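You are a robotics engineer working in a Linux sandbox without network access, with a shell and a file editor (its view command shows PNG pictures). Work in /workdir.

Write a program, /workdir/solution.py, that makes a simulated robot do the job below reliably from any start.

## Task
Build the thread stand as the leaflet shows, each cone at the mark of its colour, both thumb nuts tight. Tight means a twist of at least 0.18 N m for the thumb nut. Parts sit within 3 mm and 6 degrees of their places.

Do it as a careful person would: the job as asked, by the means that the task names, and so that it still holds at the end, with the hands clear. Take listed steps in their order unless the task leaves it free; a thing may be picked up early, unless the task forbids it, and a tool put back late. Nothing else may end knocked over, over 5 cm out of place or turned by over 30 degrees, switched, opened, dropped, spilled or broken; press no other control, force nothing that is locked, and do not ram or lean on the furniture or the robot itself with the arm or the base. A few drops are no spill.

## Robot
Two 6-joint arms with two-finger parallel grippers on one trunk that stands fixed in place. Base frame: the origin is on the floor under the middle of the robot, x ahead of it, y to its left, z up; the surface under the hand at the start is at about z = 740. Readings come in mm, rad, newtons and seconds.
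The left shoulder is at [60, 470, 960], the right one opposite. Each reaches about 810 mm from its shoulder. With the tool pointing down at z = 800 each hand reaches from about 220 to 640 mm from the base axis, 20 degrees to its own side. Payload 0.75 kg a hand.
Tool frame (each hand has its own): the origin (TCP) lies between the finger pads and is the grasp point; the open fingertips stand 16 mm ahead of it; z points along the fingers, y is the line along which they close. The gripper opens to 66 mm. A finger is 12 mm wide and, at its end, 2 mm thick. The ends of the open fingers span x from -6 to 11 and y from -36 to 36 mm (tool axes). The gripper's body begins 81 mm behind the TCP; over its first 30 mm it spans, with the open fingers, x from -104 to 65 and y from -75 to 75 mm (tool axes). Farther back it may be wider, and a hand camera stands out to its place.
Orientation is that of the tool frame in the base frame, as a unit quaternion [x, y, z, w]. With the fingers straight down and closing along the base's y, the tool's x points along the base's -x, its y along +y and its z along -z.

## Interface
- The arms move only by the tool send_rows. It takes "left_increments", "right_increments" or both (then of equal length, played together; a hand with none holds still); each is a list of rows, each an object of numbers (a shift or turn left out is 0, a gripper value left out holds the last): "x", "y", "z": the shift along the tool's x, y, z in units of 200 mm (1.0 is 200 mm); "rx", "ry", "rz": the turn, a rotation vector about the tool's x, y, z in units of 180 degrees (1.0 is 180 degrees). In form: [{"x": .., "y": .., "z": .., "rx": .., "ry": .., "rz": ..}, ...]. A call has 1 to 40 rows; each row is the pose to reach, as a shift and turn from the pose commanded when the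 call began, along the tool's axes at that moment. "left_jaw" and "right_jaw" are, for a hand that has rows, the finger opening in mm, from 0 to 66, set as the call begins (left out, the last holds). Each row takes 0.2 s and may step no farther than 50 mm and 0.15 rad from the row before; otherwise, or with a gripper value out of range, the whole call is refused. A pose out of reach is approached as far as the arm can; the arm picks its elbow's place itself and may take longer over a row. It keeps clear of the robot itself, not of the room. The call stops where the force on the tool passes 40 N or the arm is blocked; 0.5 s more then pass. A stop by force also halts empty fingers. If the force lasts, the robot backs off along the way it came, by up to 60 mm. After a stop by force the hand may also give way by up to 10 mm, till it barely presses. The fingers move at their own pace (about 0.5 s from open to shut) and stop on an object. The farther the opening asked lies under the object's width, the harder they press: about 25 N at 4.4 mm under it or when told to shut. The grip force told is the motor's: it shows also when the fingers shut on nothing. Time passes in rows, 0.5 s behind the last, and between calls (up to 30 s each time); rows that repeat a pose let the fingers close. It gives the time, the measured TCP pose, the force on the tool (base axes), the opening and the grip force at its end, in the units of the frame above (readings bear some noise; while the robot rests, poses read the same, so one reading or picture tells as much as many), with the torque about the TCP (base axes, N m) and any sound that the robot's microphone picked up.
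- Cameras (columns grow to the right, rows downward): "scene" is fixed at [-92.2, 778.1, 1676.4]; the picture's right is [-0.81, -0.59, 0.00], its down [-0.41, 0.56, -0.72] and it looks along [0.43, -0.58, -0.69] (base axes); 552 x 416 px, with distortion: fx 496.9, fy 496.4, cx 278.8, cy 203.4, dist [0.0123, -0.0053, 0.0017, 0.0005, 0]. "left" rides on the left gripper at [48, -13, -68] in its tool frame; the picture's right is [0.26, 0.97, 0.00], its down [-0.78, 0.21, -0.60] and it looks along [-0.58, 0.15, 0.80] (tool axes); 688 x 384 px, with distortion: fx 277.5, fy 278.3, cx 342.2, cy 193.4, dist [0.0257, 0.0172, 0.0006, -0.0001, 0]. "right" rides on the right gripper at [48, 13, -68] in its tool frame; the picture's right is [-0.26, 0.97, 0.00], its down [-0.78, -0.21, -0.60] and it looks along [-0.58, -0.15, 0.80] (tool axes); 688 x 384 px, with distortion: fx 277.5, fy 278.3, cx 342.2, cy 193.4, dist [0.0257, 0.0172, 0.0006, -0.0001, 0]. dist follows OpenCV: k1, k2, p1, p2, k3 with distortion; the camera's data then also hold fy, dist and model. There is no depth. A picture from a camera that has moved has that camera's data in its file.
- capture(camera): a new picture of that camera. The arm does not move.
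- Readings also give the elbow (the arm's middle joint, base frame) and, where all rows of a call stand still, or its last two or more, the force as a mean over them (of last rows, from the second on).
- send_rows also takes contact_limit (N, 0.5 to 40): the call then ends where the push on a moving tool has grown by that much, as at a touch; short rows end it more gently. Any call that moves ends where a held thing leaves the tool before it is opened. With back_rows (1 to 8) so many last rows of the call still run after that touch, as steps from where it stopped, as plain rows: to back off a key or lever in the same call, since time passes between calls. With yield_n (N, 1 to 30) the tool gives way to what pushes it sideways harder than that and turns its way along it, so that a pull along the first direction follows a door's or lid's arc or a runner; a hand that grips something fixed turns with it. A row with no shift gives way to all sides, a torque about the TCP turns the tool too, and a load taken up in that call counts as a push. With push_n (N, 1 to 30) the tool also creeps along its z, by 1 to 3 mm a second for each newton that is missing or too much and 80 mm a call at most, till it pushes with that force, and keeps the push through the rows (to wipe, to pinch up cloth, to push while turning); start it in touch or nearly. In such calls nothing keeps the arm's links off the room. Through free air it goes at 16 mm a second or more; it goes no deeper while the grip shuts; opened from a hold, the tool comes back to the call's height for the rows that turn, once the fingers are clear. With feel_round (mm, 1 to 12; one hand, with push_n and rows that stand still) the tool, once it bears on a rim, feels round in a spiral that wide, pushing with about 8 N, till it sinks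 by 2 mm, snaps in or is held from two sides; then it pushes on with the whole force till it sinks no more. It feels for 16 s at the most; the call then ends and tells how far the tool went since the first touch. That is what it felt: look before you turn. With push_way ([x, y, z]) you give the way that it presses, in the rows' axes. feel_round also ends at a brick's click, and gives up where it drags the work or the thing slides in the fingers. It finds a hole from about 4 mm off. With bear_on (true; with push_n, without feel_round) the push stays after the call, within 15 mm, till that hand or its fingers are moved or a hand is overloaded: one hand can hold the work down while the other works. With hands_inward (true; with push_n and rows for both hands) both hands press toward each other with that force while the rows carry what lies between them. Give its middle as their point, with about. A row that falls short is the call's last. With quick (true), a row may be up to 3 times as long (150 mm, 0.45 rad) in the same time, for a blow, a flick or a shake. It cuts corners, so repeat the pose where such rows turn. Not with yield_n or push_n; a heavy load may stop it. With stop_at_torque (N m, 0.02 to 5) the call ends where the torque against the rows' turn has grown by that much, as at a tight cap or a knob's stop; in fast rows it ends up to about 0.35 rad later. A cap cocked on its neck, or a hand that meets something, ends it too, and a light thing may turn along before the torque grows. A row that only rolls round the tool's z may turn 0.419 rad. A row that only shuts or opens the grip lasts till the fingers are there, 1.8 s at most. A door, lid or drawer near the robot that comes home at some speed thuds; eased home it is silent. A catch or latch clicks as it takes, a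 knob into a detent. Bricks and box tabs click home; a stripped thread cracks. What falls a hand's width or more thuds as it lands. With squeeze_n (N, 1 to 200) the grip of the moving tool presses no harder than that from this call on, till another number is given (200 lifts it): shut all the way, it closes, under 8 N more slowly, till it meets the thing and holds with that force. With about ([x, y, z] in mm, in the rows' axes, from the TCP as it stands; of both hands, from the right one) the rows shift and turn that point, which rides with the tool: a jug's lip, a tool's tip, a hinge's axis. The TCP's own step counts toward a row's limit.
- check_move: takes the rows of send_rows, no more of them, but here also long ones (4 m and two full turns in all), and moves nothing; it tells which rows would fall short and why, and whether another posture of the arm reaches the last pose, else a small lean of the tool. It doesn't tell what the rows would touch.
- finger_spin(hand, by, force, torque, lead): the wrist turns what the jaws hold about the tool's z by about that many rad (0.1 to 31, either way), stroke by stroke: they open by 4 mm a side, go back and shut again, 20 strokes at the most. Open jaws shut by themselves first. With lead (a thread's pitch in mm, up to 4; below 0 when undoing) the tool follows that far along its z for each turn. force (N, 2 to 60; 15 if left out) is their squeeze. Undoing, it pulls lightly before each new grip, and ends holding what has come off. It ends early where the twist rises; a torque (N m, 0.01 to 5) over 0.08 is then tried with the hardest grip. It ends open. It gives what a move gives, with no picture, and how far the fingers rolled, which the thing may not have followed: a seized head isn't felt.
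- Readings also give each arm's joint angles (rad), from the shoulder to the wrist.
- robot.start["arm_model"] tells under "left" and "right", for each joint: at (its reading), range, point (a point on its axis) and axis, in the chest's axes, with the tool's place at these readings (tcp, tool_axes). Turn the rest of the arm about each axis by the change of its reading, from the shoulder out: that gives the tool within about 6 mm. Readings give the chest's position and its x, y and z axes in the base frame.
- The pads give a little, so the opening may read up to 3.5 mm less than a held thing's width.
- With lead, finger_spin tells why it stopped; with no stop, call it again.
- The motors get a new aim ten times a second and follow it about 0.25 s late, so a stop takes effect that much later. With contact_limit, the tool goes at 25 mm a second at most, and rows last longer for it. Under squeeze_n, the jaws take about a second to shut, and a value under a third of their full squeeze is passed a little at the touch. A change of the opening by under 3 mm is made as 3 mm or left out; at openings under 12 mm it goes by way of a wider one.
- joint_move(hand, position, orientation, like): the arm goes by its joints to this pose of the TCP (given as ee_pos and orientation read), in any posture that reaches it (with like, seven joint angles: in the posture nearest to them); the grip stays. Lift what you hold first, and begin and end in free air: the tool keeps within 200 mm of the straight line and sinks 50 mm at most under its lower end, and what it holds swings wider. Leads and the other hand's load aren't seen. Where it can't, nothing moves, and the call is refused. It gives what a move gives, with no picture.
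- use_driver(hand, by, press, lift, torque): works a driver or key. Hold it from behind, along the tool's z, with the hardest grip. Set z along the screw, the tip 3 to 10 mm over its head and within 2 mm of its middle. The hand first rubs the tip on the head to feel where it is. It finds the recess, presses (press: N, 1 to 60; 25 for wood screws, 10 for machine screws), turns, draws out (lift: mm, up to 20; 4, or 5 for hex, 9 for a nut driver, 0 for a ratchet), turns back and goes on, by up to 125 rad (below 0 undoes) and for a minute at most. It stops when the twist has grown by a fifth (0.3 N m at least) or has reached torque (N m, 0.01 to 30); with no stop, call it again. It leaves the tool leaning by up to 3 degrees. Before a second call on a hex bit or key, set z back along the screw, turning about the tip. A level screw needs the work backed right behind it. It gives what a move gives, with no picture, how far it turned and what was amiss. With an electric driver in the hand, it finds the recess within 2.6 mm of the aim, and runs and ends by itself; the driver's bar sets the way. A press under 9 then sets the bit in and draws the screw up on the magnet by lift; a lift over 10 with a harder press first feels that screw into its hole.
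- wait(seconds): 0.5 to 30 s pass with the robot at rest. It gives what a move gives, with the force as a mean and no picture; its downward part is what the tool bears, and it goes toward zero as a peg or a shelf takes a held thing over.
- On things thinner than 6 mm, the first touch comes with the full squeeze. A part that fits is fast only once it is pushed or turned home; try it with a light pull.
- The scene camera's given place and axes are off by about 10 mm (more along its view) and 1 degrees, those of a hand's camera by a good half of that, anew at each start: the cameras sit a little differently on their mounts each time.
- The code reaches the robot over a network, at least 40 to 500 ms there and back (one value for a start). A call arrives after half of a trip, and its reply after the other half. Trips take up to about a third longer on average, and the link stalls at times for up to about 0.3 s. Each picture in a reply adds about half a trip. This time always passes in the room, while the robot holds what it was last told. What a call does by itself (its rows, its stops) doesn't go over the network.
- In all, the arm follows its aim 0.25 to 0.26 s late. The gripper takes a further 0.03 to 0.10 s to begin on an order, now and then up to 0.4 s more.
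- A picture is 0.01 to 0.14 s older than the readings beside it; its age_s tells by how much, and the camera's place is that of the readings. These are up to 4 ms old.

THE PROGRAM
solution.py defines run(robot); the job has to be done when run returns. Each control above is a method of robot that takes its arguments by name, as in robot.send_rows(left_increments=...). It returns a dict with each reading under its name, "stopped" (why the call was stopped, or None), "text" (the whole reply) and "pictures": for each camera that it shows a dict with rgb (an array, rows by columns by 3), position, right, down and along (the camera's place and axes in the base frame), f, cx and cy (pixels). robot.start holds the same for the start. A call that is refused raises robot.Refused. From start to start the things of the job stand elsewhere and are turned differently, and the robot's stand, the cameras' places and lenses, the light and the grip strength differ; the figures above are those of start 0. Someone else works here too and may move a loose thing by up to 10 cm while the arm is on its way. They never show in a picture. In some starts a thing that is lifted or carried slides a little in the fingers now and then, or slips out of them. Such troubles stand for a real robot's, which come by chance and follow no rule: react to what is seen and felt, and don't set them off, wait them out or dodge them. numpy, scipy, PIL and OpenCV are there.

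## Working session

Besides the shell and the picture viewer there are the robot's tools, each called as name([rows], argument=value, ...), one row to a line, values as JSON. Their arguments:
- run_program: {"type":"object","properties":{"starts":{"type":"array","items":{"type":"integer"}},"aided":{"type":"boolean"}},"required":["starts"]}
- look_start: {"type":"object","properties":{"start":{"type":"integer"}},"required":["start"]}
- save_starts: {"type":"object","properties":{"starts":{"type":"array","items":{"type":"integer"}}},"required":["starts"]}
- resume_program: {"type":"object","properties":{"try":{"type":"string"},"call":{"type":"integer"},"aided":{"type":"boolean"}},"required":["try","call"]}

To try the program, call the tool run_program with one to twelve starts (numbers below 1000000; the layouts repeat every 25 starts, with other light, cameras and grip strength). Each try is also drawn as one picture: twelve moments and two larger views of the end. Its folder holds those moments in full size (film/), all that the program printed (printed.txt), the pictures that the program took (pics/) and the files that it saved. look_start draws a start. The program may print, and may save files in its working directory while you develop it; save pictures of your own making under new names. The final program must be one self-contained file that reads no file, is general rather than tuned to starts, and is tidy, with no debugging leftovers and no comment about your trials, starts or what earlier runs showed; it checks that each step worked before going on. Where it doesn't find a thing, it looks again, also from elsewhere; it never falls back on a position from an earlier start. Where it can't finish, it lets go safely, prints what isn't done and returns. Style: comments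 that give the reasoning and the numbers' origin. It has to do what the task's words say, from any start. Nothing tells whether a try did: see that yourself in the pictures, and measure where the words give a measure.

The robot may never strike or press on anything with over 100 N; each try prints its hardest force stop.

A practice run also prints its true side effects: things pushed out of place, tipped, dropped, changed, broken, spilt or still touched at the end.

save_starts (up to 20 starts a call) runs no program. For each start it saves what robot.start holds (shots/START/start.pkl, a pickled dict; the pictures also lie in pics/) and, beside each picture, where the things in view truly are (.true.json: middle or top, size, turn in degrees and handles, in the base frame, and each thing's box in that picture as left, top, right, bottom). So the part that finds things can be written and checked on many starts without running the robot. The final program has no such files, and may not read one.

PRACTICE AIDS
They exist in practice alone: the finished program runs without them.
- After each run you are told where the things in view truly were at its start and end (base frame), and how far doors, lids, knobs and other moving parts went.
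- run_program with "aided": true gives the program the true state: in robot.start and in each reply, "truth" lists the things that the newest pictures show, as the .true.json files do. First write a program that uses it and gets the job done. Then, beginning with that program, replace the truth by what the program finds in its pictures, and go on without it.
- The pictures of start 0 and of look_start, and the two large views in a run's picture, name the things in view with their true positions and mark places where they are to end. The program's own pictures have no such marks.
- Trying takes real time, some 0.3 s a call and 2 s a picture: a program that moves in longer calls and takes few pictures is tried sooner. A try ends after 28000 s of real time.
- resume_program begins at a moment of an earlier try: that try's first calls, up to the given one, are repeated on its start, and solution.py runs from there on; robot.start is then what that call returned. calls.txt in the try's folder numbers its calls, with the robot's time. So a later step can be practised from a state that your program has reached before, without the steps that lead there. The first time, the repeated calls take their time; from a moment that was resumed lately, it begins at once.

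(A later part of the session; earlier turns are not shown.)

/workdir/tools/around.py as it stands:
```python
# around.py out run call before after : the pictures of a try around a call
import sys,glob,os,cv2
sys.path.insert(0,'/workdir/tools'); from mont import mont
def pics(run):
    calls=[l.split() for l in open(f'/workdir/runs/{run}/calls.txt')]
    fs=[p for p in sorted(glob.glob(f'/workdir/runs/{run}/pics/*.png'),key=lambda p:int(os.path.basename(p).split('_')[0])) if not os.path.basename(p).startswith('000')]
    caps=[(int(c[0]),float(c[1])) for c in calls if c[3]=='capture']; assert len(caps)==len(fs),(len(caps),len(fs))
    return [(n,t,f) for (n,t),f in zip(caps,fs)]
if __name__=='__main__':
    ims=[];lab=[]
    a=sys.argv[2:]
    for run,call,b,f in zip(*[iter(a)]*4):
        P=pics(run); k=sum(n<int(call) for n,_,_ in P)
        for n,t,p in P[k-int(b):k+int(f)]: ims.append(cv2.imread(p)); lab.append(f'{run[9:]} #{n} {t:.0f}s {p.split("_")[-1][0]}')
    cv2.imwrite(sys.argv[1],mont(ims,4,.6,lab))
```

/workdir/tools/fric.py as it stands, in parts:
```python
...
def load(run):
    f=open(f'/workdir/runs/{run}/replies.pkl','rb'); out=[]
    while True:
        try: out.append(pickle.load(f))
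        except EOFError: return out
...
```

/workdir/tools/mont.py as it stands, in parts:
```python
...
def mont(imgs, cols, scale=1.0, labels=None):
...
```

```bash
cd /workdir && cat > /tmp/z.py <<'E'
import sys,cv2
sys.path.insert(0,'/workdir/tools'); from around import pics; from mont import mont
P={n:p for n,t,p in pics('035_start92')}
ims=[cv2.imread(P[n])[0:120,260:420] for n in (452,458,461,466,470)]
a=mont(ims,5,2.0,['452','458','461','466','470'])
b=mont([cv2.imread(P[n]) for n in (470,486)],2,a.shape[1]/1376)
import numpy as np
cv2.imwrite('/tmp/z.png',np.vstack([a,b[:, :a.shape[1]]]))
E
python3 /tmp/z.py; cat src/h_plan.py
```

```text
# ----------------------------------------------------------------------------
# Planning: grips, free spots, places to look from, and ways between them.
# ----------------------------------------------------------------------------

class Hold:
    """How a kind is gripped: across this width, at one of these heights on its axis and with one of
    these leans (degrees, the best first), reach mm short of the fingertips.  A short part that
    lies against something can also be taken by its two ends, which are length apart."""

    def __init__(self, width, opening, reach, heights, leans, azimuth=0.0, lean_cost=0.1, length=None):
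        self.width, self.length, self.opening = width, length, opening
        self.pinch = np.array([3.2, 0.0, 16 - reach])       # the pads' middle line is at x = 3.2
        choices = [(pose(height * UP, leaning(azimuth, lean * DEG)),
                    abs(height - heights[0]) / 25 + abs(lean - leans[0]) * lean_cost)
                   for height, lean in itertools.product(heights, leans)]
        choices += [(pose(length / 2 * UP, turn(0, way * np.pi / 2)), 1.0) for way in (1, -1) if length]
        self.grips, self.costs = (np.array(column) for column in zip(*choices))
        self.grips = self.grips @ pose(-self.pinch)


# The hand's rail is 67 mm behind the TCP, so over a spindle the hand has to lean.
HOLDS = {DISH: Hold(21, 44, 6, [13], [30, 25, 35, 40, 45, 50]),
         HOLDER: Hold(28, 46, 6, [10], [25, 10, 15, 20, 30, 35, 40, 45, 50]),
         POST: Hold(16, 34, 12, [165, 150, 180], [35, 25, 40, 45, 50, 55, 60]),
         CONE: Hold(46.8, 66, 12, [125], [30, 20, 40, 50]),
         BAR: Hold(24, 44, 7, [4, 6.5, 9], [10, 0, 20, 30], azimuth=np.pi / 2),
         NUT: Hold(27.4, 44, 5, [12], [0, 10, 20, 30, 35, 40, 45, 50])}
# A fallen part is gripped near its centre of mass, with whatever lean its two poses call for.
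# In a narrow place only an end of it may be within reach: on a cone, 40 is just clear of the skirt.
LEANS = np.arange(-180, 180, 5)
FALLEN_HOLDS = {HOLDER: Hold(28, 46, 6, [10], LEANS, lean_cost=0, length=HOLDER_TOP),
                NUT: Hold(27.4, 44, 5, [12], LEANS, lean_cost=0, length=NUT_TOP),
                CONE: Hold(46.8, 66, 12, [100, 125, 140, 75, 55, 40], LEANS, lean_cost=0),
                POST: Hold(16, 34, 3, [130, 160, 100, 190, 70, 40], LEANS, lean_cost=0)}

APPROACH = 55.0         # the hand comes and goes along its fingers, this far
NARROW, AMPLE = 4.0, 14.0       # the least clearance at a grip, and what is as good as any
TRUNK_MARGIN = 32.0     # the robot keeps its hands about this far from its trunk
TRUNK_X = 130.0         # nearer than this to the line of the shoulders, the fingers may meet their own arm
JOINT_MM = np.array([450, 450, 350, 120, 150, 80])      # about how far a radian of each joint moves the hand


def hold_for(part):
    return part.fallen and FALLEN_HOLDS.get(part.kind) or HOLDS[part.kind]


class Move:
    """A part's way to a goal: by which arm, with which tool pose in the part's frame."""

    def __init__(self, score, arm, part, grip, goal):
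        self.score, self.arm, self.part, self.grip, self.goal = score, arm, part, grip, goal
        self.hold = hold_for(part)


def best_of(moves):
    return max((move for move in moves if move and move.score > -np.inf), key=lambda move: move.score, default=None)


class Planner(Tracer):
    def __init__(self, robot):
        super().__init__(robot)
        self.setbacks = 0       # since the last step was done; each makes the choices more random

    def distance(self, points, reach, but=()):
        """From points (n x 3) to the nearest thing but the bench; parts count only within reach."""
        free = SURROUNDINGS.distance(apply(inverse(self.leaflet.pose), points))
        for part in self.parts:
            if part not in but and not (part.lost and part.parent is None):
                local = apply(inverse(part.pose), points)
                near = ((local > part.kind.low - reach) & (local < part.kind.high + reach)).all(1)
                if near.any():
                    free[near] = np.minimum(free[near], part.kind.shape.distance(local[near]))
        return free

    def clearance(self, arm, q, gap, but=(), travelling=False):
        """The arm's least distance to anything, for joint angles (..., 6).  On the
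        way its load counts too, and so do the other arm and parts that may be anywhere."""
        centres, radii = arm.spheres(q, gap, travelling)
        points, radii = centres.reshape(-1, 3), np.broadcast_to(radii, centres.shape[:-1]).ravel()
        free = np.minimum(self.distance(points, 70, [*but, arm.load]), points[:, 2] - TABLE_Z) - radii
        if travelling:
            others, sizes = arm.other.spheres(arm.other.q, arm.other.gap)
            leeway = 60 if arm.other.load else 15       # with a load it is about to go down and back
            free = np.minimum(free, (cdist(points, others) - sizes).min(1) - radii - leeway)
            free[radii == 0] = np.minimum(free, points[:, 0] - TRUNK_X)[radii == 0]
            if self.lost():     # going lower than their tops is possible, but dear
                top = TABLE_Z + max(part.kind.high[2] for part in self.lost())
                free = np.minimum(free, np.maximum(points[:, 2] - radii - top, 15))
        else:
            free[radii == 0] *= 3       # the fingertips are placed by sight, and need less room
        near = (points[:, 0] < 310) & (radii < FOREARM_RADIUS)      # hand and load; the links spring from the trunk
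        free[near] = np.minimum(free[near], TRUNK.distance(points[near]) - radii[near] - TRUNK_MARGIN)
        return free.reshape(centres.shape[:-1]).min(-1)

    def rate(self, arm, kind, stands, grips, rise, but=()):
        """For parts standing at these poses (n) and these grips (m): the score of the best
        of the part's turns, and that turned grip.  The hand has to come in along its
        fingers and go up by rise, with room and well within its joints' ranges."""
        turned = kind.turns @ grips[:, None]
        T = stands[:, None, None] @ turned
        usable = (T[..., 2, 2] < -0.3) & (np.abs(T[..., 2, 1]) < 0.62)     # from above, closing about level
        usable[usable] = in_range(arm.joints(T[usable]), 0.04)
        scores = np.where(usable, 0.0, -np.inf)
        for index in np.array_split(np.flatnonzero(scores == 0), 1 + (scores == 0).sum() // 300):
            at = T.reshape(-1, 4, 4)[index]
            q = arm.joints(np.array([at, backed(at, APPROACH / 2), backed(at, APPROACH),
                                     raised(at, rise / 2), raised(at, rise + 12)]))
            room = np.full(len(at), -np.inf)
            possible = in_range(q, 0.04).all(0)
            if possible.any():
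                room[possible] = self.clearance(arm, q[:, possible], HOLDS[kind].opening, but).min(0)
            # At 0.75 rad the elbow has 23 mm of reach left, for a load that slides or a part that moves.
            strain = (20 * np.maximum(0.75 - q[..., 2], 0) + 12 * np.maximum(0.45 - q[..., 4], 0)
                      + 1.5 * np.abs(q[..., 3]) + 0.7 * np.abs(q[..., 5])).max(0)
            strain += 8 * at[:, 2, 1] ** 2      # the first finger to touch would push the part up or down
            scores.flat[index] = np.where(room > NARROW, np.minimum(room, AMPLE) - strain, -np.inf)
        scores -= self.random.uniform(0, 1.5 * min(self.setbacks, 4), scores.shape)
        return scores.max(-1), turned[np.arange(len(grips)), scores.argmax(-1)]

    def ways_to_take(self, arm, part):
        """The score and the grip for each way to take the part from where it is."""
        scores, grips = self.rate(arm, part.kind, part.pose[None], hold_for(part).grips, part.lift)
        return scores[0], grips[0]

    def link(self, arm, part, hold, scores, stands, rise):
        """Given the scores of the ways to hold at one end of a move: for each of these
        poses at its other end, the best score of the whole move and that way's number."""
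        usable = np.flatnonzero(scores > -np.inf)
        if not len(usable) or not len(stands):
            return np.full(len(stands), -np.inf), np.zeros(len(stands), int)
        there = self.rate(arm, part.kind, stands, hold.grips[usable], rise, [part])[0]
        both = 0.8 * np.minimum(there, scores[usable]) + 0.1 * (there + scores[usable]) - hold.costs[usable]
        return both.max(1), usable[both.argmax(1)]

    def moves(self, part, stands, rise):
        """For each of these poses, the best single move that takes the part there, or None."""
        found = []
        for arm in self.arms:
            picks, grips = self.ways_to_take(arm, part)
            scores, ways = self.link(arm, part, hold_for(part), picks, stands, rise)
            found.append([Move(score, arm, part, grips[way], stand) for score, way, stand in zip(scores, ways, stands)])
        return [best_of(options) for options in zip(*found)]

    @contextlib.contextmanager
    def supposing(self, poses):
        """Plans as if the parts in this dict stood at the poses given for them."""
        real = {part: (part.parent, part.local) for part in poses}
        for part, T in poses.items():
            part.parent, part.local = None, T
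        try:
            yield
        finally:
            for part in poses:
                part.parent, part.local = real[part]

    def without(self, part):
        return self.supposing({part: raised(part.pose, -500)})

    def spots(self, part, arms, count, tilt=0.0, sway=0.0):
        """Some poses in which the part has room on the bench, within reach of one arm out of each of
        these lists.  Its tilt may be larger by up to sway.  A part on its side may roll, and keeps off the edge."""
        kind = part.kind
        points = apply(self.leaflet.pose, self.random.uniform((BENCH_FRONT, MAT_EDGE, 0), (-20, 400, 0), (9000, 3)))
        points = points[self.distance(points + 2 * UP, 70, [part]) > min(kind.high[:2]) + 5]
        for choice in arms:
            points = points[sum(np.linalg.norm(points - arm.shoulder[:3, 3], axis=1) < 760 for arm in choice)
                            + np.zeros(len(points)) > 0]
        points = points[:1500]
        yaws, sways = self.random.uniform(0, (2 * np.pi, sway), (len(points), 2)).T
        T = kind.lying(*points.T[:2], yaws, tilt + sways)
        body = apply(T, np.vstack([kind.outline, kind.body]))
        room = self.distance(body.reshape(-1, 3), 30, [part]).reshape(body.shape[:2]).min(1)
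        front = apply(inverse(self.leaflet.pose), body)[..., 0].min(1) - BENCH_FRONT
        return T[(room > 9 + kind.high[2] / 40) & (front > (40 if tilt else 10 - 0.4 * kind.radius))][:count]

    def relays(self, part, goals, rise, meanwhile=(), tilt=0.0, sway=0.0):
        """Moves to free spots from which the part can go on to one of these poses, by another
        grip or the other hand, once other parts stand as the dict meanwhile has them."""
        hold = (FALLEN_HOLDS if tilt else HOLDS)[part.kind]
        takers = [arm for arm in self.arms if self.ways_to_take(arm, part)[0].max() > -np.inf]
        with self.supposing(dict(meanwhile)):
            ways = {arm: self.rate(arm, part.kind, goals, hold.grips, rise, [part])[0].max(0) for arm in self.arms}
        givers = [arm for arm in ways if ways[arm].max() > -np.inf]
        spots = self.spots(part, [takers, givers], 200 if tilt else 120, tilt, sway)
        if not len(spots):
            return []
        x, y, _ = apply(spots, [part.kind.middle])[:, 0].T
        resting = part.kind.lying(x, y, np.arctan2(-spots[:, 0, 1], spots[:, 1, 1]), tilt)
        with self.supposing(dict(meanwhile)):
            onward = np.max([self.link(arm, part, hold, ways[arm], resting, LIFT)[0] for arm in givers], 0)
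        if tilt:        # any new way of lying may help more than none
            onward = np.maximum(onward, self.random.uniform(-25, -15, len(onward)))
        moves = self.moves(part, spots[onward > -np.inf], LIFT)
        waiting = [other.pose[:2, 3] for other in self.known([part]) if other.parent is None]
        for move, score in zip(moves, onward[onward > -np.inf]):
            if move:        # the nearer the better, but the fingers will need room round the other parts too
                crowding = max(0, part.kind.radius + 55 - cdist([move.goal[:2, 3]], waiting).min())
                away = np.linalg.norm((move.goal - part.pose)[:2, 3])
                move.score = min(move.score, score) - away / 250 - crowding / 4
        return [move for move in moves if move]

    def vantage(self, arm, points, distance, slant, along=None):
        """A free tool pose whose camera has most of these points in plain view, from about this far, looking
        about slant degrees off the vertical, and if possible along a given line.  None if there is none."""
        count, mount = 1500, arm.camera.local
        R = leaning(self.random.uniform(-np.pi, np.pi, count), self.random.normal(slant - 33, 9, count) * DEG)
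        way = unit(R @ mount[:3, :3] @ (0, -0.2, 1) + self.random.normal(0, 0.2, (count, 3)))
        T = pose(np.mean(points, 0) - distance * way - R @ mount[:3, 3], R)
        q = arm.joints(T)
        usable = np.flatnonzero(in_range(q, 0.12) & (np.abs(q[:, 3]) < 1.2))[:150]
        usable = usable[self.clearance(arm, q[usable], FULL_GAP, travelling=True) > 22] if len(usable) else usable
        around = 0.06 * distance * np.vstack([np.eye(3)[:2], -np.eye(3)[:2], [0, 0, 0]])
        fringe = (np.asarray(points)[:, None] + around).reshape(-1, 3)
        scores = [Shot(arm, q[k], self.open_view[arm]).plain(fringe, self.known()).mean()
                  - abs(np.arccos(-way[k, 2]) / DEG - slant) / 150 - np.abs(q[k] - arm.q).max() / 30 for k in usable]
        if not len(usable) or max(scores) < 0.15:
            return None
        earlier = [unit(np.mean(points, 0) - shot.camera[:3, 3]) for shot in self.trail]    # a search needs new sides
        worth = cdist(way[usable], earlier + [UP]).min(1) if along is None else np.abs(way[usable] @ along)
        return T[usable[np.argmax(np.array(scores) * (0.5 + worth.clip(0, 0.7)))]]

    def stepping_stones(self, arm, goal, least, count=900):
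        """Joint angles between which a way from the arm to the goal may lead: those straight up or back from
        either end, and random ones with at least this much room, mostly higher and nearer the shoulder."""
        T = arm.tool(arm.q + np.clip(self.random.uniform(-0.25, 1.25, (count, 1)), 0, 1) * (goal - arm.q))
        scale, home = self.random.uniform(15, 150, (count, 1)), unit((arm.shoulder - T)[:, :3, 3] * (1, 1, 0))
        T = shifted(T, scale * (0.8 * self.random.standard_normal((count, 3)) + 0.5 * home + UP))
        T[:, :3, :3] = turn(2, self.random.normal(0, scale[:, 0] / 300)) @ T[:, :3, :3]
        steps = np.array([20, 45, 80, 130, 200, 270, 340])
        ends = np.vstack([away(arm.tool(end), steps) for away in (raised, backed) for end in (arm.q, goal)])
        q, least = arm.joints(np.vstack([ends, T])), np.repeat([AMPLE, least], [len(ends), count])
        q, least = (a[in_range(q, 0.05)][:400] for a in (q, least))
        return q[self.clearance(arm, q, arm.gap, travelling=True) > least] if len(q) else q

    def route(self, arm, goal):
        """Joint angles row by row from the arm to the goal.  Where many tight stones
        only lead the search astray, it is tried again with the roomy ones."""
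        for least in (AMPLE, 40, 70, 25):
            rows = self.cross(arm, np.vstack([arm.q, goal, self.stepping_stones(arm, goal, least)]))
            if rows is not None:
                return rows
        raise Trouble(f"the {arm.side} arm finds no free way")

    def cross(self, arm, nodes):
        """Rows from the first of these joint angles to the second, or None.  A lazy roadmap: the cheapest
        way over the others is checked, and costs more the closer it passes to anything."""
        room = self.clearance(arm, nodes, arm.gap, travelling=True)
        lengths, roomy, checked = cdist(nodes * JOINT_MM, nodes * JOINT_MM), np.clip(room, 10, 90), {}
        costs = lengths + 60 + lengths ** 2 / (roomy + roomy[:, None])      # until checked, long tight legs are suspect

        def along(a, b):
            return np.linspace(nodes[a], nodes[b], int(lengths[a, b] / 10) + 2)

        def check(a, b):
            free = self.clearance(arm, along(a, b), arm.gap, travelling=True)
            gone = np.linspace(0, lengths[a, b], len(free))
            floor = np.minimum(11, np.minimum(room[a] + 0.15 * gone, room[b] + 0.15 * gone[::-1]) - 1.5)
            costs[a, b] = costs[b, a] = (np.inf if (free < floor).any()
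                                         else lengths[a, b] + 60 + 1.5 * np.maximum(32 - free, 0).sum())
            checked[a, b], checked[b, a] = free, free[::-1]

        for _ in range(700):
            total, before = dijkstra(costs, indices=0, return_predecessors=True)
            if total[1] == np.inf:
                break
            way = [1]
            while way[0]:
                way.insert(0, before[way[0]])
            legs = list(zip(way, way[1:]))
            if all(leg in checked for leg in legs):
                if all(leg in checked for leg in itertools.combinations(way, 2)):
                    return np.vstack([paced(along(a, b), lengths[a, b], checked[a, b]) for a, b in legs])
                legs = itertools.combinations(way, 2)       # a free way: now try its short cuts
            for leg in set(legs) - set(checked):
                check(*leg)
        return None


def paced(line, length, room):
    """Rows along a straight line of joint angles: slower where there is little room,
    and starting and ending gently, since the arm lags and would cut the corner."""
    marks, done, rows = np.linspace(0, length, len(line)), 0.0, []
    while done < length:
        near = room[np.abs(marks - done - 15) < 45].min()
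        done += min(np.clip(near, 12, 42), 12 + 0.8 * done, 6 + 0.55 * (length - done))
        rows.append(line[0] + (line[-1] - line[0]) * min(done / length, 1))
    return np.array(rows + [line[-1]])
```

View /tmp/z.png

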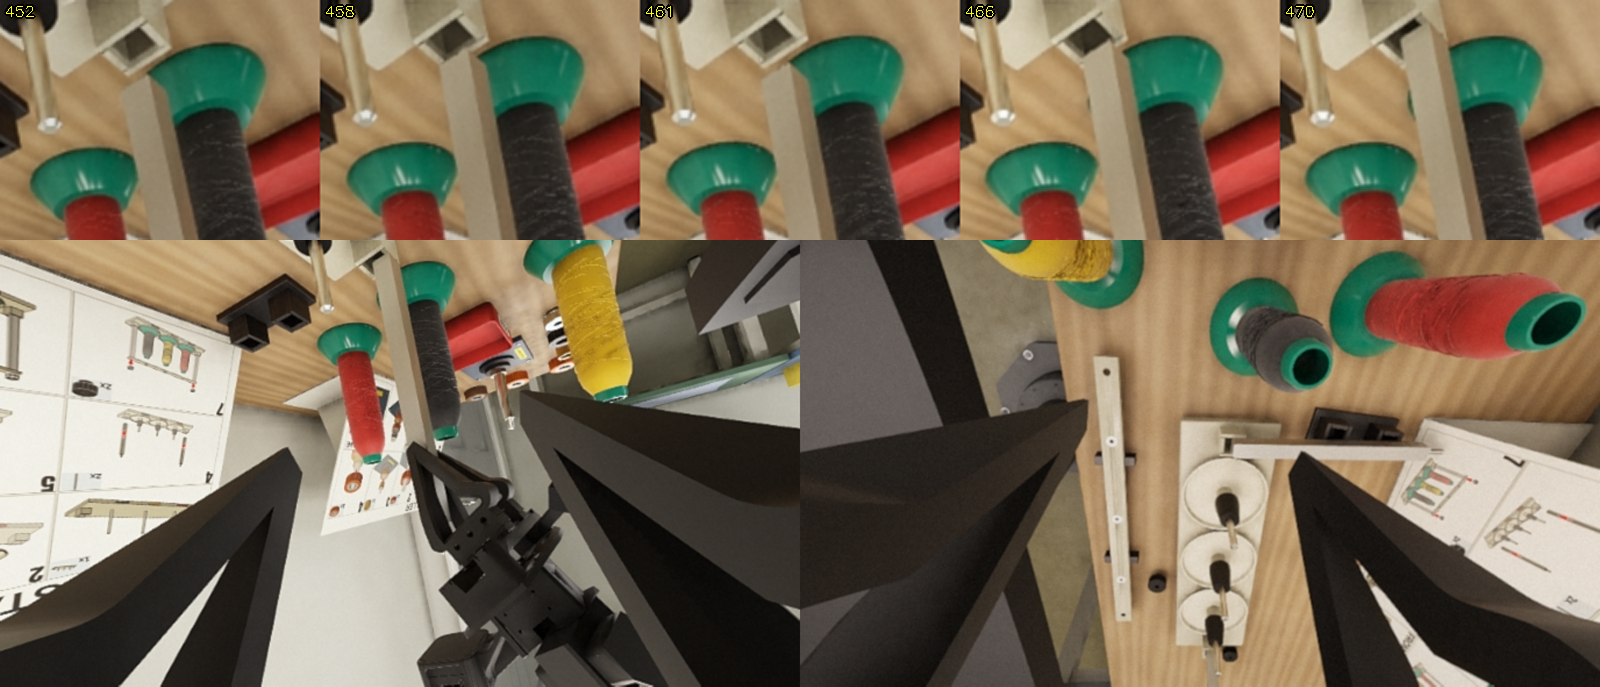

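```bash
cd /workdir && cat src/e_arm.py src/j_job.py
```

```text
# ----------------------------------------------------------------------------
# One arm: where its tool truly is, and how to get it to a pose.
# ----------------------------------------------------------------------------

class Trouble(Exception):
    """A step did not work; the job may try it again."""


# The true tool follows the readings to 0.3 mm once the shoulder's place, the
# joints' zeros and the camera's mount are known.  Their spreads follow the task's
# figures: some millimetres and 2 to 6 degrees, and a good half of 10 mm and 1 degree.
SHOULDER_SPREAD = spread(6, 3, 0.4)
ZERO_SPREAD = np.diag([0.015, 0.010, 0.012, 0.035, 0.035, 0.030]) ** 2
MOUNT_SPREAD = spread(3.5, 6.5, 0.6, 0.8)
READING_NOISE = spread(0.2, 0.2, 0.06, 0.06)

# A joint rests off its command by its sag, give or take its friction (rad).  Both grow with
# the lever at which the arm's weight acts on it (mm); the figures are fitted to free moves.
SAG = np.array([0, 6.8, 3.5, 15, 15, 0]) * 1e-5
FRICTION = np.array([3, 10, 6, 4, 4, 4]) * 1e-3
LOAD_FRICTION = np.array([0, 2.8, 0, 0, 0, 0]) * 1e-5

FULL_GAP, FOREARM_RADIUS = 66.0, 35.0
HELD_UP = 15.0  # a free move ends within 8 mm of its goal
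TAP = 9.0       # the arm gives by about 2 N a mm, so a tap that meets a rim presses with under 20 N


class Arm(Frame):
    """The tool's frame.  Its six errors in the filter are the joints' zeros."""

    def __init__(self, robot, side, belief):
        self.robot, self.side = robot, side
        self.shoulder = pose(np.add(robot.start["chest position"], robot.start["arm_model"][side]["point"][1]))
        super().__init__(belief, Frame(belief, None, self.shoulder, SHOULDER_SPREAD), None, ZERO_SPREAD)
        self.zeros, self.other = np.zeros(6), None
        self.read(robot.start)
        picture = robot.start["pictures"][side]
        axes = Rotation.from_matrix(np.array([picture[axis] for axis in ("right", "down", "along")]).T)
        mount = inverse(self.shoulder @ forward(self.q)) @ pose(picture["position"], axes.as_matrix())
        self.camera = Frame(belief, self, mount, MOUNT_SPREAD)
        self.aim, self.aim_known = self.q, False    # the commanded joint angles
        self.sag, self.friction = 0, FRICTION       # what this arm's own moves make of those figures
        self.pressed = False                        # whether the last move may have ended against something
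        self.bumped = False                         # whether it has met something where all should be free
        self.load, self.held_gap = None, 0.0        # the part in the fingers, and their gap on it
        self.pinch = np.zeros(3)                    # where between the pads it is held
        self.opening, self.way_out = FULL_GAP, None     # after a setback: how far to open, where to take the TCP

    def correct(self, step):
        self.zeros = self.zeros + step

    def locate(self, q=None):
        q = (self.q if q is None else q) + self.zeros
        shoulder, J = self.parent.locate()
        J = adjoint(inverse(forward(q))) @ J
        J[:, self.block] += jacobian(q)
        return shoulder @ forward(q), J

    @property
    def pose(self):
        return self.tool(self.q)

    def tool(self, q):
        """The true tool poses at these joint readings."""
        return self.parent.pose @ forward(q + self.zeros)

    def joints(self, T):
        """The joint readings at which the tool truly is at these poses."""
        return joints_for(inverse(self.parent.pose) @ T) - self.zeros

    def spheres(self, q, gap, loaded=False):
        """Centres (..., n, 3) and radii of the spheres that fill the arm, and its load too."""
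        elbow, wrist, tool = link_poses(q + self.zeros)
        hand = hand_spheres(gap)
        if loaded and self.load:
            hand = np.vstack([hand, np.insert(apply(self.load.local, self.load.kind.outline), 3, 2.0, 1)])
        links = np.moveaxis(polyline([elbow / 2, elbow, (elbow + wrist) / 2, wrist], 4), 0, -2)
        centres = np.concatenate([apply(tool, hand[:, :3]), links], -2)
        radii = polyline(np.c_[[45, 55, FOREARM_RADIUS, FOREARM_RADIUS]], 4)[:, 0]
        return apply(self.parent.pose, centres), np.r_[hand[:, 3], radii]

    def read(self, reply):
        reading = {key[len(self.side) + 1:]: value for key, value in reply.items() if key.startswith(self.side)}
        T = pose(reading["ee_pos"], Rotation.from_quat(reading["orientation"]).as_matrix())
        self.q = joints_for(inverse(self.shoulder) @ T)
        self.gap, self.torque = reading["finger_gap"], reading["wrist_torque"]

    def order(self, control, **arguments):
        """Calls one of the robot's controls.  The other arm is read too: it creeps while it waits."""
        self.aim_known = False      # unless the call runs to its end
        reply = control(**arguments)
        self.read(reply)
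        self.other.read(reply)
        if reply["stopped"] or "out of reach" in reply["text"]:
            raise Trouble(f"the {self.side} arm fell short: {reply['stopped'] or 'out of reach'}")
        self.aim_known = True

    def lags(self, q):
        """How far the joints rest off their commands at q: after turning forward, and back."""
        elbow, wrist, tool = link_poses(q + 1e-4 * np.eye(7, 6, -1))
        height = 0.35 * elbow[:, 2] + 0.45 * wrist[:, 2] + 0.2 * tool[:, 2, 3]      # of the centre of mass
        lever = (height[0] - height[1:]) / 1e-4
        return self.sag + SAG * lever + np.outer((-1, 1), self.friction + LOAD_FRICTION * np.abs(lever))

    def find_aim(self):
        """Rows count from the commanded pose, which a reading does not tell.  At the
        start and after a stop, a joint move to about the present pose fixes it."""
        if not self.aim_known:
            self.aim = np.clip(self.q - self.lags(self.q).mean(0), JOINT_LOW, JOINT_HIGH)
            T = self.shoulder @ forward(self.aim)
            self.order(self.robot.joint_move, hand=self.side, position=T[:3, 3].tolist(),
                       orientation=Rotation.from_matrix(T[:3, :3]).as_quat().tolist())

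    def send(self, aims, **options):
        """Commands these joint angles row by row."""
        rows = []
        for before, after in zip([self.aim, *aims], aims):     # a row may take 50 mm and 0.15 rad
            step = untwist(inverse(forward(before)) @ forward(after))
            count = int(max(np.linalg.norm(step[:3]) / 46, np.linalg.norm(step[3:]) / 0.14)) + 1
            rows += list(np.linspace(before, after, count + 1)[1:])
        while rows:
            back = inverse(forward(self.aim))
            steps = np.array([untwist(back @ forward(q)) for q in rows[:40]])
            count = max(1, np.logical_and.accumulate(np.linalg.norm(steps[:, 3:], axis=1) < 2.8).sum())
            steps = steps[:count] / np.repeat([200, np.pi], 3)
            options[self.side + "_increments"] = [dict(zip(("x", "y", "z", "rx", "ry", "rz"), step))
                                                  for step in steps.tolist()]
            self.order(self.robot.send_rows, **options)
            self.aim, rows = rows[count - 1], rows[count:]

    def dropped(self):
        """Shut fingers close further when their load is gone."""
        return self.load is not None and self.gap < self.held_gap - 4

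    def follow(self, path, free=True, hold=0):
        """Moves the joints along a path, one row a point.  Each joint's command leads
        it by its friction.  A move that may touch something teaches nothing of that."""
        self.find_aim()
        last, run, aims = self.q, np.zeros(6), []
        low, high = self.lags(last)
        lag = np.clip(last - self.aim, low, high)
        strain, beyond = lag - (low + high) / 2, (last - self.aim - lag) * (not self.pressed)
        for q in path:
            low, high = self.lags(q)
            strain = np.clip(strain - 12 * (q - last), (low - high) / 2, (high - low) / 2)     # it turns round at once
            beyond = beyond * np.exp(-np.abs(q - last) / 0.03)
            run = np.clip(run + q - last, -0.025, 0.025)
            aims.append(np.clip(q - (low + high) / 2 - strain - beyond, JOINT_LOW - 0.05, JOINT_HIGH))
            last = q
        self.loosen(np.eye(6) * 3e-7 * np.abs(last - self.q).max())     # what the calibration leaves out
        self.pressed = True
        self.send(aims + aims[-1:] * hold)
        if self.dropped():
            raise Trouble(f"the {self.load.kind.name} slipped out of the fingers")
        if free and (self.pose - self.tool(last))[2, 3] > HELD_UP:
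            self.bumped = True
            if self.way_out is None:
                self.way_out = raised(self.pose, 50)[:3, 3]
            raise Trouble(f"the {self.side} hand has come down on something")
        if free:
            self.pressed = False
            surprise = np.clip(self.q - self.aim - np.where(run > 0, low, high), -0.012, 0.012) * (np.abs(run) > 0.02)
            self.sag = self.sag + 0.15 * surprise
            self.friction = np.maximum(self.friction - 0.15 * surprise * np.sign(run), 0)

    def line(self, goal, step):
        """Joint angles along the straight way to a pose, step mm apart at most."""
        start = self.pose
        way = untwist(inverse(start) @ goal)
        count = int(max(np.linalg.norm(way[:3]), 200 * np.linalg.norm(way[3:])) / step) + 1
        path = self.joints(np.array([start @ twist(way * k / count) for k in range(1, count + 1)]))
        if not in_range(path, -0.03).all() or np.abs(np.diff([self.q, *path], axis=0)).max() > 1:
            raise Trouble(f"the {self.side} arm cannot go straight to {goal[:3, 3].round()}")
        return path

    def glide(self, goal, step=8.0, **options):
        self.follow(self.line(goal, step), **options)

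    def miss(self, goal, point):
        """How far a point of the tool is from its place at the goal, in the room's axes."""
        return apply(self.pose, point) - apply(goal, point)

    def settle(self, goal, point):
        """Goes to a pose, and again while friction keeps a point of the tool too far from it.
        Each try misses by chance, so the 1.8 mm asked of the first grow to what a grip can bear."""
        for within in np.linspace(1.8, 4.5, 7):
            self.glide(goal, 4, hold=1)
            if np.linalg.norm(self.miss(goal, point)) < within:
                return
        raise Trouble(f"the {self.side} hand does not get to {goal[:3, 3].round()}")

    def tap(self, goal, point, within):
        """Brings a point of the tool down through its place at the goal, from TAP mm above to TAP mm
        below if nothing stops it.  Gives how far beside that place it passed.  Elbow and wrist move
        in jerks of 1 to 3 mm, so they are trimmed by trial first; then only the shoulder turns."""
        q = self.joints(goal)
        levers = (apply(self.tool(q + 1e-4 * np.eye(6)), [point])[:, 0] - apply(self.tool(q), point)) / 1e-4
        down = np.eye(6)[1] / -levers[1, 2]         # the joints' turn that lowers the point by 1 mm,
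        sink = down @ levers                        # and the way that it goes then
        self.glide(self.tool(q - TAP * down), 4, hold=1)
        for tries in itertools.count():
            miss = self.miss(goal, point)
            beside = (miss + miss[2] * sink)[:2]
            if np.linalg.norm(beside) < within * (1 + tries / 8) and miss[2] > 2 or tries == 8:
                break
            joints, step = [0, 1, 2 if tries % 2 else 4], np.zeros(6)
            step[joints] = np.linalg.solve(levers[joints].T, -miss - TAP * sink)
            step[1] *= abs(step[1] / down[1]) > 4   # the height of hovering hardly matters
            self.follow([self.q + step], hold=1)
        self.follow(self.q + np.outer(np.linspace(0, miss[2] + TAP, 8)[1:], down), free=False)
        return beside

    def set_jaw(self, gap):
        """Opens the fingers, or shuts them (0), and waits for them."""
        self.find_aim()
        self.opening = gap or self.opening
        self.send([self.aim] * 2, **{self.side + "_jaw": float(gap)})
# ----------------------------------------------------------------------------
# The job: the leaflet's steps, and what to do when one of them fails.
# ----------------------------------------------------------------------------

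SEAT = 16.3         # the height on the foot at which dishes and posts come to rest
STUD = POST_TOP - POST_SHOULDER
NUT_SHORT = 6.6     # a nut slides onto the stud's plain tip; this much is left to screw
MOST_SETBACKS, MOST_ACTIONS = 10, 160       # setbacks in a row; the job takes about 50 actions


class Span(Place):
    """The bar's place.  The posts have some play, so it is reckoned from where their tops are."""

    def __init__(self, foot, posts):
        super().__init__("the guide bar", BAR, foot, None, STUD)
        self.posts = posts

    def points(self, height):
        return np.array([apply((place.part or place).pose, height * UP) for place in self.posts])

    @staticmethod
    def level(left, right):
        return standing(*(left + right) / 2, np.arctan2(right[0] - left[0], left[1] - right[1]))

    @property
    def pose(self):
        return self.level(*self.points(POST_SHOULDER))

    def gates(self, arm):
        """The studs need not be quite as far apart as the holes.  So the bar dips toward the arm, by
        nearly two taps' depth over its length: that end goes on first and can then draw its post along."""
        near = int(arm.side == "right")
        dip = turn(0, -0.95 * TAP / SOCKETS[near])

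        def gate(end):
            hole = np.array([0, SOCKETS[end], 0])

            def entry(offset):
                tips = self.points(POST_TOP)
                tips[end, :2] += offset
                return pose(tips[end], self.level(*tips)[:3, :3] @ dip) @ pose(-hole)

            return hole, entry

        return [gate(near), gate(1 - near)]


class Job(Handler):
    def __init__(self, robot):
        super().__init__(robot)

        def on_foot(kind, sides, ys, seat, top, catch):
            return [Place(f"the {side} {kind.name}", kind, self.foot, pose((0, y, seat)), top - seat, catch)
                    for side, y in zip(sides, ys)]

        three, two = ("left", "middle", "right"), ("left", "right")
        dishes = on_foot(DISH, three, SPINDLES, SEAT, SPINDLE_TOP, 1.0)
        holders = on_foot(HOLDER, three, SPINDLES, SEAT + HUB_TOP, SPINDLE_TOP, 1.0)
        posts = on_foot(POST, two, SOCKETS, SEAT, SOCKET_TOP, 1.8)
        self.cones = on_foot(CONE, three, SPINDLES, SEAT + 3, SPINDLE_TOP, 4.0)
        self.span = Span(self.foot, posts)
        self.nuts = [Place(f"the {side} {NUT.name}", NUT, self.bar, pose((0, y, BAR_TOP)),
                           STUD - BAR_TOP, 1.0, NUT_SHORT) for side, y in zip(two, SOCKETS)]
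        # Within a step of the leaflet the tall parts go on from the right, away from the arm that brings them.
        self.steps = [dishes, holders, *([place] for place in [*posts[::-1], *self.cones[::-1], self.span, *self.nuts])]
        self.places = sum(self.steps, [])
        self.surveyed = self.nuts_out = False
        self.goals = []         # where the part in the hand is to go, once for each try

    def open_places(self):
        step = next((step for step in self.steps if not all(place.done for place in step)), [])
        return [place for place in step if not place.done]

    def loose(self, kind):
        return [part for part in self.known() if part.kind is kind and part.place not in self.places]

    def before(self, goal):
        """Poses for the loose parts that will be on the stand by the time of this place."""
        earlier = [place for place in self.places[:self.places.index(goal)]
                   if not place.part and place.kind is not goal.kind]
        return {part: place.pose for kind in HOLDS
                for part, place in zip(self.loose(kind), (place for place in earlier if place.kind is kind))}

    def cone_for(self, place):
        """Pairs the loose cones with the free marks so that the colours, as logarithms, differ least."""
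        free, cones = [spot for spot in range(3) if not self.cones[spot].part], self.loose(CONE)
        for part, spot, points in ([(self.foot, spot, MARKS[spot] - (1, 0, 0)) for spot in free]
                                   + [(cone, 0, [(0, 0, 180), (40, 0, 60), (-40, 0, 60)]) for cone in cones]):
            if part.colour(spot) is None:
                self.inspect(apply(part.pose, points), self.random.uniform(150, 200), self.random.uniform(45, 60))
        colours = [self.foot.colour(spot) for spot in free] + [cone.colour() for cone in cones]
        if len(cones) < len(free) or any(colour is None for colour in colours):
            raise Trouble("the colours of cones and marks are not all seen")
        unlike = cdist(*np.split(np.log(np.array(colours) + 15), 2), "sqeuclidean")
        order = min(itertools.permutations(range(len(free))), key=lambda order: np.trace(unlike[:, order]))
        return cones[order[free.index(self.cones.index(place))]]

    def direct(self, parts, places):
        """The best move of one of these parts to one of these places, with that place."""
        poses, rise = np.array([place.pose for place in places]), max((place.rise for place in places), default=0)
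        options = [(move, place) for part in parts
                   for move, place in zip(self.moves(part, poses, rise), places) if move]
        return max(options, key=lambda option: option[0].score, default=None)

    def toward(self, part, place, meanwhile=()):
        return self.relays(part, place.pose[None], place.rise, meanwhile)

    def aside(self, move):
        return move and (move, Place("a free spot", move.part.kind, None, move.goal))

    def behind(self, T):
        return (inverse(self.foot.pose) @ T)[0, 3] > FOOT.high[0]

    def bring_out_nut(self):
        """The nuts lie behind the foot, where the finished stand will bar the way.  Gives a move that takes
        one out of there, to where it can later go straight to a stud: the left one, unless that has its nut."""
        later = self.before(self.nuts[0])
        nuts = [nut for nut in self.loose(NUT) if self.behind(nut.pose)]
        with self.supposing(later):
            served = self.direct([nut for nut in self.loose(NUT) if nut not in nuts], self.nuts[:1])
        for place in self.nuts[::-1] if served else self.nuts:
            move = best_of(move for nut in nuts for move in self.toward(nut, place, later)
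                           if not self.behind(move.goal))
            if move:
                return self.aside(move)
        return None

    def clear_way(self, parts, places):
        """A move that takes a cone, or a small part, out of the way of these parts to these places."""
        options = []
        for other in self.loose(CONE) + self.loose(NUT) + self.loose(HOLDER):
            with self.without(other):
                if other in parts or not self.direct(parts, places):
                    continue
            goal = next(place for place in self.places if place.kind is other.kind and not place.part)
            for move in self.toward(other, goal, self.before(goal)):
                with self.supposing({other: move.goal}):
                    then = self.direct(parts, places)
                if then:
                    move.score = min(move.score, then[0].score) + 0.2 * (move.score + then[0].score)
                    options.append(move)
        return self.aside(best_of(options))

    def shunt(self, parts, places):
        """A move of a part from its spindle to an open one that these parts
        cannot reach, if one of them can then take its place."""
        for old in self.places:
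            if old.kind is places[0].kind and old.kind in (DISH, HOLDER) and old.part:
                with self.without(old.part):
                    then = self.direct(parts, [old])
                found = then and self.direct([old.part], places)
                if found:
                    found[0].score = min(found[0].score, then[0].score) - 3     # it takes one more fit
                    yield found

    def shelves(self, part, arms, sway=0.0):
        """The places where a part can wait upright."""
        if part.kind is BAR:
            return [Place("its rests", BAR, None, raised(self.rests.pose, REST_TOP))]
        if part.kind is POST:
            slots = [Place("the rack", POST, self.rack, pose((x, 0, RACK_FLOOR)), RACK_LIFT - 16, 1.8)
                     for x in RACK_SLOTS]
            return [slot for slot in slots if self.distance(apply(slot.pose, [100 * UP]), 30, [part])[0] > 10]
        return [Place("a free spot", part.kind, None, T) for T in self.spots(part, [arms], 120, 0, sway)]

    def righting(self, part, places):
        """A move that stands a fallen part up.  The hand can turn it by little more than a right angle,
        and not toward every side, so it may first have to be laid down another way round."""
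        sway = 9 / max(2 * part.kind.radius, part.kind.high[2])     # let go, it tips home by 9 mm at most
        goals = [place for place in places if place.kind is POST is part.kind] + self.shelves(part, self.arms, sway)
        found = self.direct([part], goals)
        if found and found[0].score > 3 or not goals:
            return found
        poses = np.array([goal.pose for goal in goals[:16]])
        other = best_of(self.relays(part, poses, LIFT, (), part.kind.lies[1] * DEG, sway))
        if not found and (not other or other.score < 0):
            found = self.clear_way([part], goals[:16])
        return self.aside(other) if other and (not found or other.score > found[0].score + 3) else found

    def next_move(self, places):
        kind = places[0].kind
        for part in self.known():
            found = part.fallen and part.kind in FALLEN_HOLDS and self.righting(part, places)
            if found:
                return found
        parts = [self.cone_for(places[0])] if kind is CONE else self.loose(kind)
        if kind is POST and not self.nuts_out:
            found = self.bring_out_nut()
            if found:
                return found
            self.nuts_out = True
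        found = self.direct(parts, places)
        if found and found[0].score > 4:
            return found
        relays = [move for part in parts for place in places if kind not in (POST, BAR)
                  for move in self.toward(part, place)]
        detours = [self.aside(best_of(relays)), *self.shunt(parts, places)]
        if not found and not any(detours):
            return self.clear_way(parts, places)
        # A tight grip is worth a detour if that is much better.
        return max(filter(None, [found, *detours]), key=lambda option: option[0].score + 4 * (option is found))

    def refuge(self, arm):
        """Where to set down a load that cannot go on its place, so that it can be gripped anew."""
        part = arm.load
        beds = [Place("a free spot", part.kind, None, T) for tilt in part.kind.lies[:2][-1:]
                for T in self.spots(part, [[arm]], 200, tilt * DEG)]
        for places in (self.shelves(part, [arm]), beds):
            poses = np.array([place.pose for place in places]).reshape(-1, 4, 4)
            scores = self.rate(arm, part.kind, poses, inverse(part.local)[None], LIFT)[0][:, 0]
            scores -= np.linalg.norm((poses - part.pose)[:, :3, 3], axis=1) / 60
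            if scores.max(initial=-np.inf) > -np.inf:
                return places[scores.argmax()]
        raise Trouble(f"there is no room for the {part.kind.name}")

    def seated(self, place):
        """Whether pictures show the part on its place, well within the 3 mm and 6 degrees allowed."""
        part, middle, fits = place.part, place.kind.high[2] / 2 * UP, []
        for slant in (60, 45, 70, 35):      # it takes one clear view or two fair ones
            shot = self.inspect(apply(part.pose, part.kind.outline[::5] * (1.3, 1, 1) + 3 * UP),
                                150 + 1.2 * part.kind.high.max(), slant)
            fits += [shot.fits[part]] if shot and part in shot.fits else []
            if len(fits) == 2 or fits and fits[0].support > SURE:
                off = inverse(place.pose) @ part.pose
                free = UP if part.kind is NUT else 1       # a nut that got tight is on its stud
                return np.linalg.norm((apply(off, middle) - middle) * free) < 2.4 and tilt_of(off) < 4.5 * DEG
        self.lose(part)
        raise Trouble(f"{place.name} is not seen on its place")

    def finish(self, place):
        """Checks a part that has been put on.  One that sits badly is taken up and put on again,
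        twice at most: if it then still looks the same, the fault is likelier in the measuring."""
        if place.kind is NUT and not is_tight(place.twists):
            self.tighten(place)
        if self.seated(place) or place.faults == 2:
            place.done, self.setbacks = True, 0
            return
        place.faults += 1
        again = place.kind is not NUT and self.direct([place.part], [place])
        if again:
            self.fetch(*again)

    def fetch(self, move, place):
        if place is self.span:      # the hand will not see both studs while it holds the bar
            for tip in place.points(POST_TOP):
                self.inspect([tip + 3 * UP], 190, 50, [move.arm])
        self.goals = [place, place]
        self.pick(move)

    def advance(self):
        """Takes the next action, going by the state of things alone."""
        loaded, places = [arm for arm in self.arms if arm.load], self.open_places()
        if not self.surveyed:
            self.survey()
            self.surveyed = True
        if self.lost() and (not loaded or self.foot.lost):
            self.seek()
            for part in self.known():
                self.claim(part)
        if loaded:
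            self.put(loaded[0], self.goals.pop() if self.goals and not self.foot.lost else self.refuge(loaded[0]))
        elif self.foot.lost or self.lost() and self.setbacks < 3:     # later it may come to light as others go
            raise Trouble(f"the {self.lost()[0].kind.name} is not found")
        elif any(place.part for place in places):
            self.finish(next(place for place in places if place.part))
        else:
            found = self.next_move(places)
            if not found:
                raise Trouble(f"no way is found to bring {places[0].name}")
            self.fetch(*found)

    def claim(self, part):
        """Whether a loose part is on an open place, or over its pin, and is then taken to sit there."""
        for place in self.open_places():
            off = (part.pose - place.pose)[:3, 3]
            if (place.kind is part.kind and not (place.part or part.place or part.fallen)
                    and np.linalg.norm(off[:2]) < 4 and -5 < off[2] < place.rise + 25):
                self.seat(part, place)
                return True
        return False

    def trace(self):
        """A lost part may also be on an open place after all, if the last shots show one there."""
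        for part, place in itertools.product(self.lost(), self.open_places()):
            T = raised(place.pose, place.short)
            if (part.lost and part.kind is place.kind and not place.part and not self.foot.lost
                    and self.confirm(self.trail, part.kind, T, PLAY[part.kind])[0] > SURE):
                part.stand(T, spread())
                self.seat(part, place)
        return super().trace()

    def withdraw(self, arm):
        """After a setback: takes stock of the fingers, and leaves the way the hand came in."""
        if arm.dropped():
            part, arm.load = arm.load, None
            if not self.claim(part):
                self.lose(part)
        if arm.bumped:      # most likely on a cone that has been moved
            arm.bumped = False
            for cone in self.loose(CONE):
                if cone is not arm.load and np.linalg.norm((cone.pose - arm.pose)[:2, 3]) < 200:
                    self.lose(cone)
        if not arm.load and arm.gap < arm.opening - 3:
            arm.set_jaw(arm.opening)
        if arm.way_out is not None:
            goal, arm.way_out = pose(arm.way_out, arm.pose[:3, :3]), None
            arm.glide(goal, 5, free=False)
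            self.look(arm)

    def attempt(self, action, *arguments):
        """Runs an action, and gets the hands clear if it fails.  A fit or a plan that
        has nothing to work on (ValueError) is such a failure too."""
        troubles = Trouble, ValueError, self.left.robot.Refused
        try:
            action(*arguments)
        except troubles as trouble:
            print(f"Setback: {trouble}")
            self.setbacks += 1
            for arm in self.arms:
                with contextlib.suppress(*troubles):
                    self.withdraw(arm)

    def build(self):
        for _ in range(MOST_ACTIONS):
            if self.open_places() and self.setbacks < MOST_SETBACKS:
                self.attempt(self.advance)
        for arm in self.arms * 3:
            if arm.load:
                self.attempt(lambda: self.put(arm, self.refuge(arm)))
            self.attempt(self.park, arm)
        left = [place.name for place in self.places if not place.done]
        print("Not done: " + ", ".join(left) if left else "The thread stand is built and both thumb nuts are tight.")
        for place in self.places:
            if place.done and place.faults == 2:
                print(f"It is not certain that {place.name} sits right.")


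def run(robot):
    Job(robot).build()
```

```bash
cd /workdir && cat tools/offfinal.py && cat > /tmp/p.py <<'E'
import sys,json,numpy as np
sys.path.insert(0,'/workdir/tools'); from around import pics
for n,t,p in pics('035_start92'):
    if (360<n<480) and p.endswith('left.png'):
        c=json.load(open(p[:-3]+'json')); R=np.array([c['right'],c['down'],c['along']]).T
        M=np.array([[0.26,0.97,0],[-0.78,0.21,-0.6],[-0.58,0.15,0.8]]).T
        Rt=R@M.T; tcp=np.array(c['position'])-Rt@np.array([48,-13,-68])
        print(n,t,tcp.round(1),Rt[:,2].round(2))
E
python3 /tmp/p.py; grep -n "POST_TOP\b.*=\|SOCKET_TOP.*=\|RACK_FLOOR.*=\|POST_SHOULDER.*=" src/*.py | head
```

```text
# replays pictures of a try of the final program (no replies saved) through the present code
import glob,pickle,sys,time,json,os
for f in sorted(glob.glob('/workdir/src/[a-z]_*.py')): exec(open(f).read())
exec(open('/workdir/tools/devlib.py').read())
from around import pics
class Fake:
    def __init__(s,start): s.start=start
    def capture(s,camera): return {'pictures':{camera:s.pic}}
def begin(run):
    st=int(run.split('start')[-1]); r=Fake(pickle.load(open(f'/workdir/shots/{st}/start.pkl','rb'))); w=Job(r); w.r=r; w.mounts={a:a.camera.local.copy() for a in w.arms}; return w
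def stage(w,f,gap=66.):
    c=json.load(open(f[:-3]+'json')); c['rgb']=cv2.imread(f)[:,:,::-1]; w.r.pic=c; arm=w.left if 'left' in f else w.right
    T=pose(c['position'],Rotation.from_matrix(np.array([c['right'],c['down'],c['along']]).T).as_matrix())
    arm.q=joints_for(inverse(arm.shoulder)@T@inverse(w.mounts[arm])); arm.gap=gap; arm.other.q=arm.other.joints(tool_at(*PARKED[arm.other.side])); return arm
def survey(w,files):
    shots=[]; w.belief.forget()
    for part in w.parts: part.lost=part is not w.leaflet
    for f in files: shots.append(w.shoot(stage(w,f),True))
    try: w.chart(shots)
    except Trouble as e: print('TROUBLE',e)
    return shots
361 704.5 [ 619.2  357.6 1010.7] [-0.07 -0.76 -0.65]
363 707.2 [613.  285.3 955.3] [-0.08 -0.75 -0.66]
365 709.5 [608.7 258.7 933. ] [-0.06 -0.75 -0.66]
371 717.6 [605.6 245.3 954. ] [-0.06 -0.76 -0.65]
373 723.9 [ 422.6 -132.5  970.8] [ 0.02 -0.76 -0.64]
381 735.6 [ 420.4 -137.9  952.1] [ 0.01 -0.77 -0.64]
384 738.6 [ 420.3 -137.7  959.5] [ 0.01 -0.77 -0.64]
388 743.3 [ 424.1 -135.1  947.5] [ 0.01 -0.77 -0.64]
391 746.3 [ 423.4 -135.3  960.2] [ 0.01 -0.77 -0.64]
395 750.9 [ 423.2 -139.1  952.1] [ 0.01 -0.78 -0.63]
398 753.2 [ 423.  -139.7  962.2] [ 0.02 -0.78 -0.63]
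409 765.7 [ 421.1 -135.4  952. ] [ 0.02 -0.78 -0.62]
412 768.6 [ 420.4 -135.8  958.1] [ 0.02 -0.78 -0.63]
417 774.7 [ 428.9 -135.9  952.1] [ 0.02 -0.79 -0.62]
420 777.4 [ 429.3 -136.2  965.1] [ 0.02 -0.79 -0.62]
425 783.3 [ 424.7 -135.9  945.7] [ 0.01 -0.78 -0.63]
429 786.9 [ 424.6 -135.8  927.9] [ 0.01 -0.78 -0.62]
432 791.1 [426.1 -94.6 963.7] [ 0.02 -0.78 -0.62]
438 813.6 [ 461.4  257.7 1040.6] [ 0.58 -0.09 -0.81]
440 816.1 [512.4 249.5 966.6] [ 0.59 -0.09 -0.8 ]
442 818.1 [533.8 247.7 936.8] [ 0.59 -0.09 -0.8 ]
448 826.0 [541.9 245.9 957.9] [ 0.58 -0.09 -0.81]
450 830.4 [426.  235.6 971.5] [ 0.59 -0.03 -0.81]
459 846.7 [427.8 234.5 964.2] [ 0.56 -0.02 -0.83]
462 850.2 [427.7 233.8 973.7] [ 0.56 -0.03 -0.83]
467 856.4 [424.9 235.2 960.2] [ 0.56 -0.02 -0.83]
471 860.2 [421.5 237.1 951. ] [ 0.58 -0.04 -0.81]
474 865.8 [389.2 237.6 998.8] [ 0.58 -0.04 -0.81]
478 876.8 [ 176.9  316.4 1067.3] [ 0.38 -0.22 -0.9 ]
src/b_shapes.py:137:PLATE_TOP, SOCKET_TOP, SPINDLE_TOP = 14.2, 38.8, 115.0
src/b_shapes.py:139:POST_SHOULDER, POST_TOP = 215.0, 237.0
src/b_shapes.py:140:BAR_TOP, REST_TOP, RACK_FLOOR = 7.8, 14.0, 8.0
src/b_shapes.py:159:        s.frame(9.5, 9.5, SOCKET_TOP - 2.5, 1, None, LIT, (0, y), hole=True, step=3)
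src/b_shapes.py:201:    s.drum(POST_SHOULDER, POST_TOP - 1, 2.8, 2.8, ANY, n=5)
src/b_shapes.py:204:    s.ring(2.4, POST_TOP - 0.3, TOP, (1, 0.7), ANY, n=8)
src/b_shapes.py:206:    s.frame(8, 8, POST_SHOULDER, 1, ANY, ANY, step=3)
```

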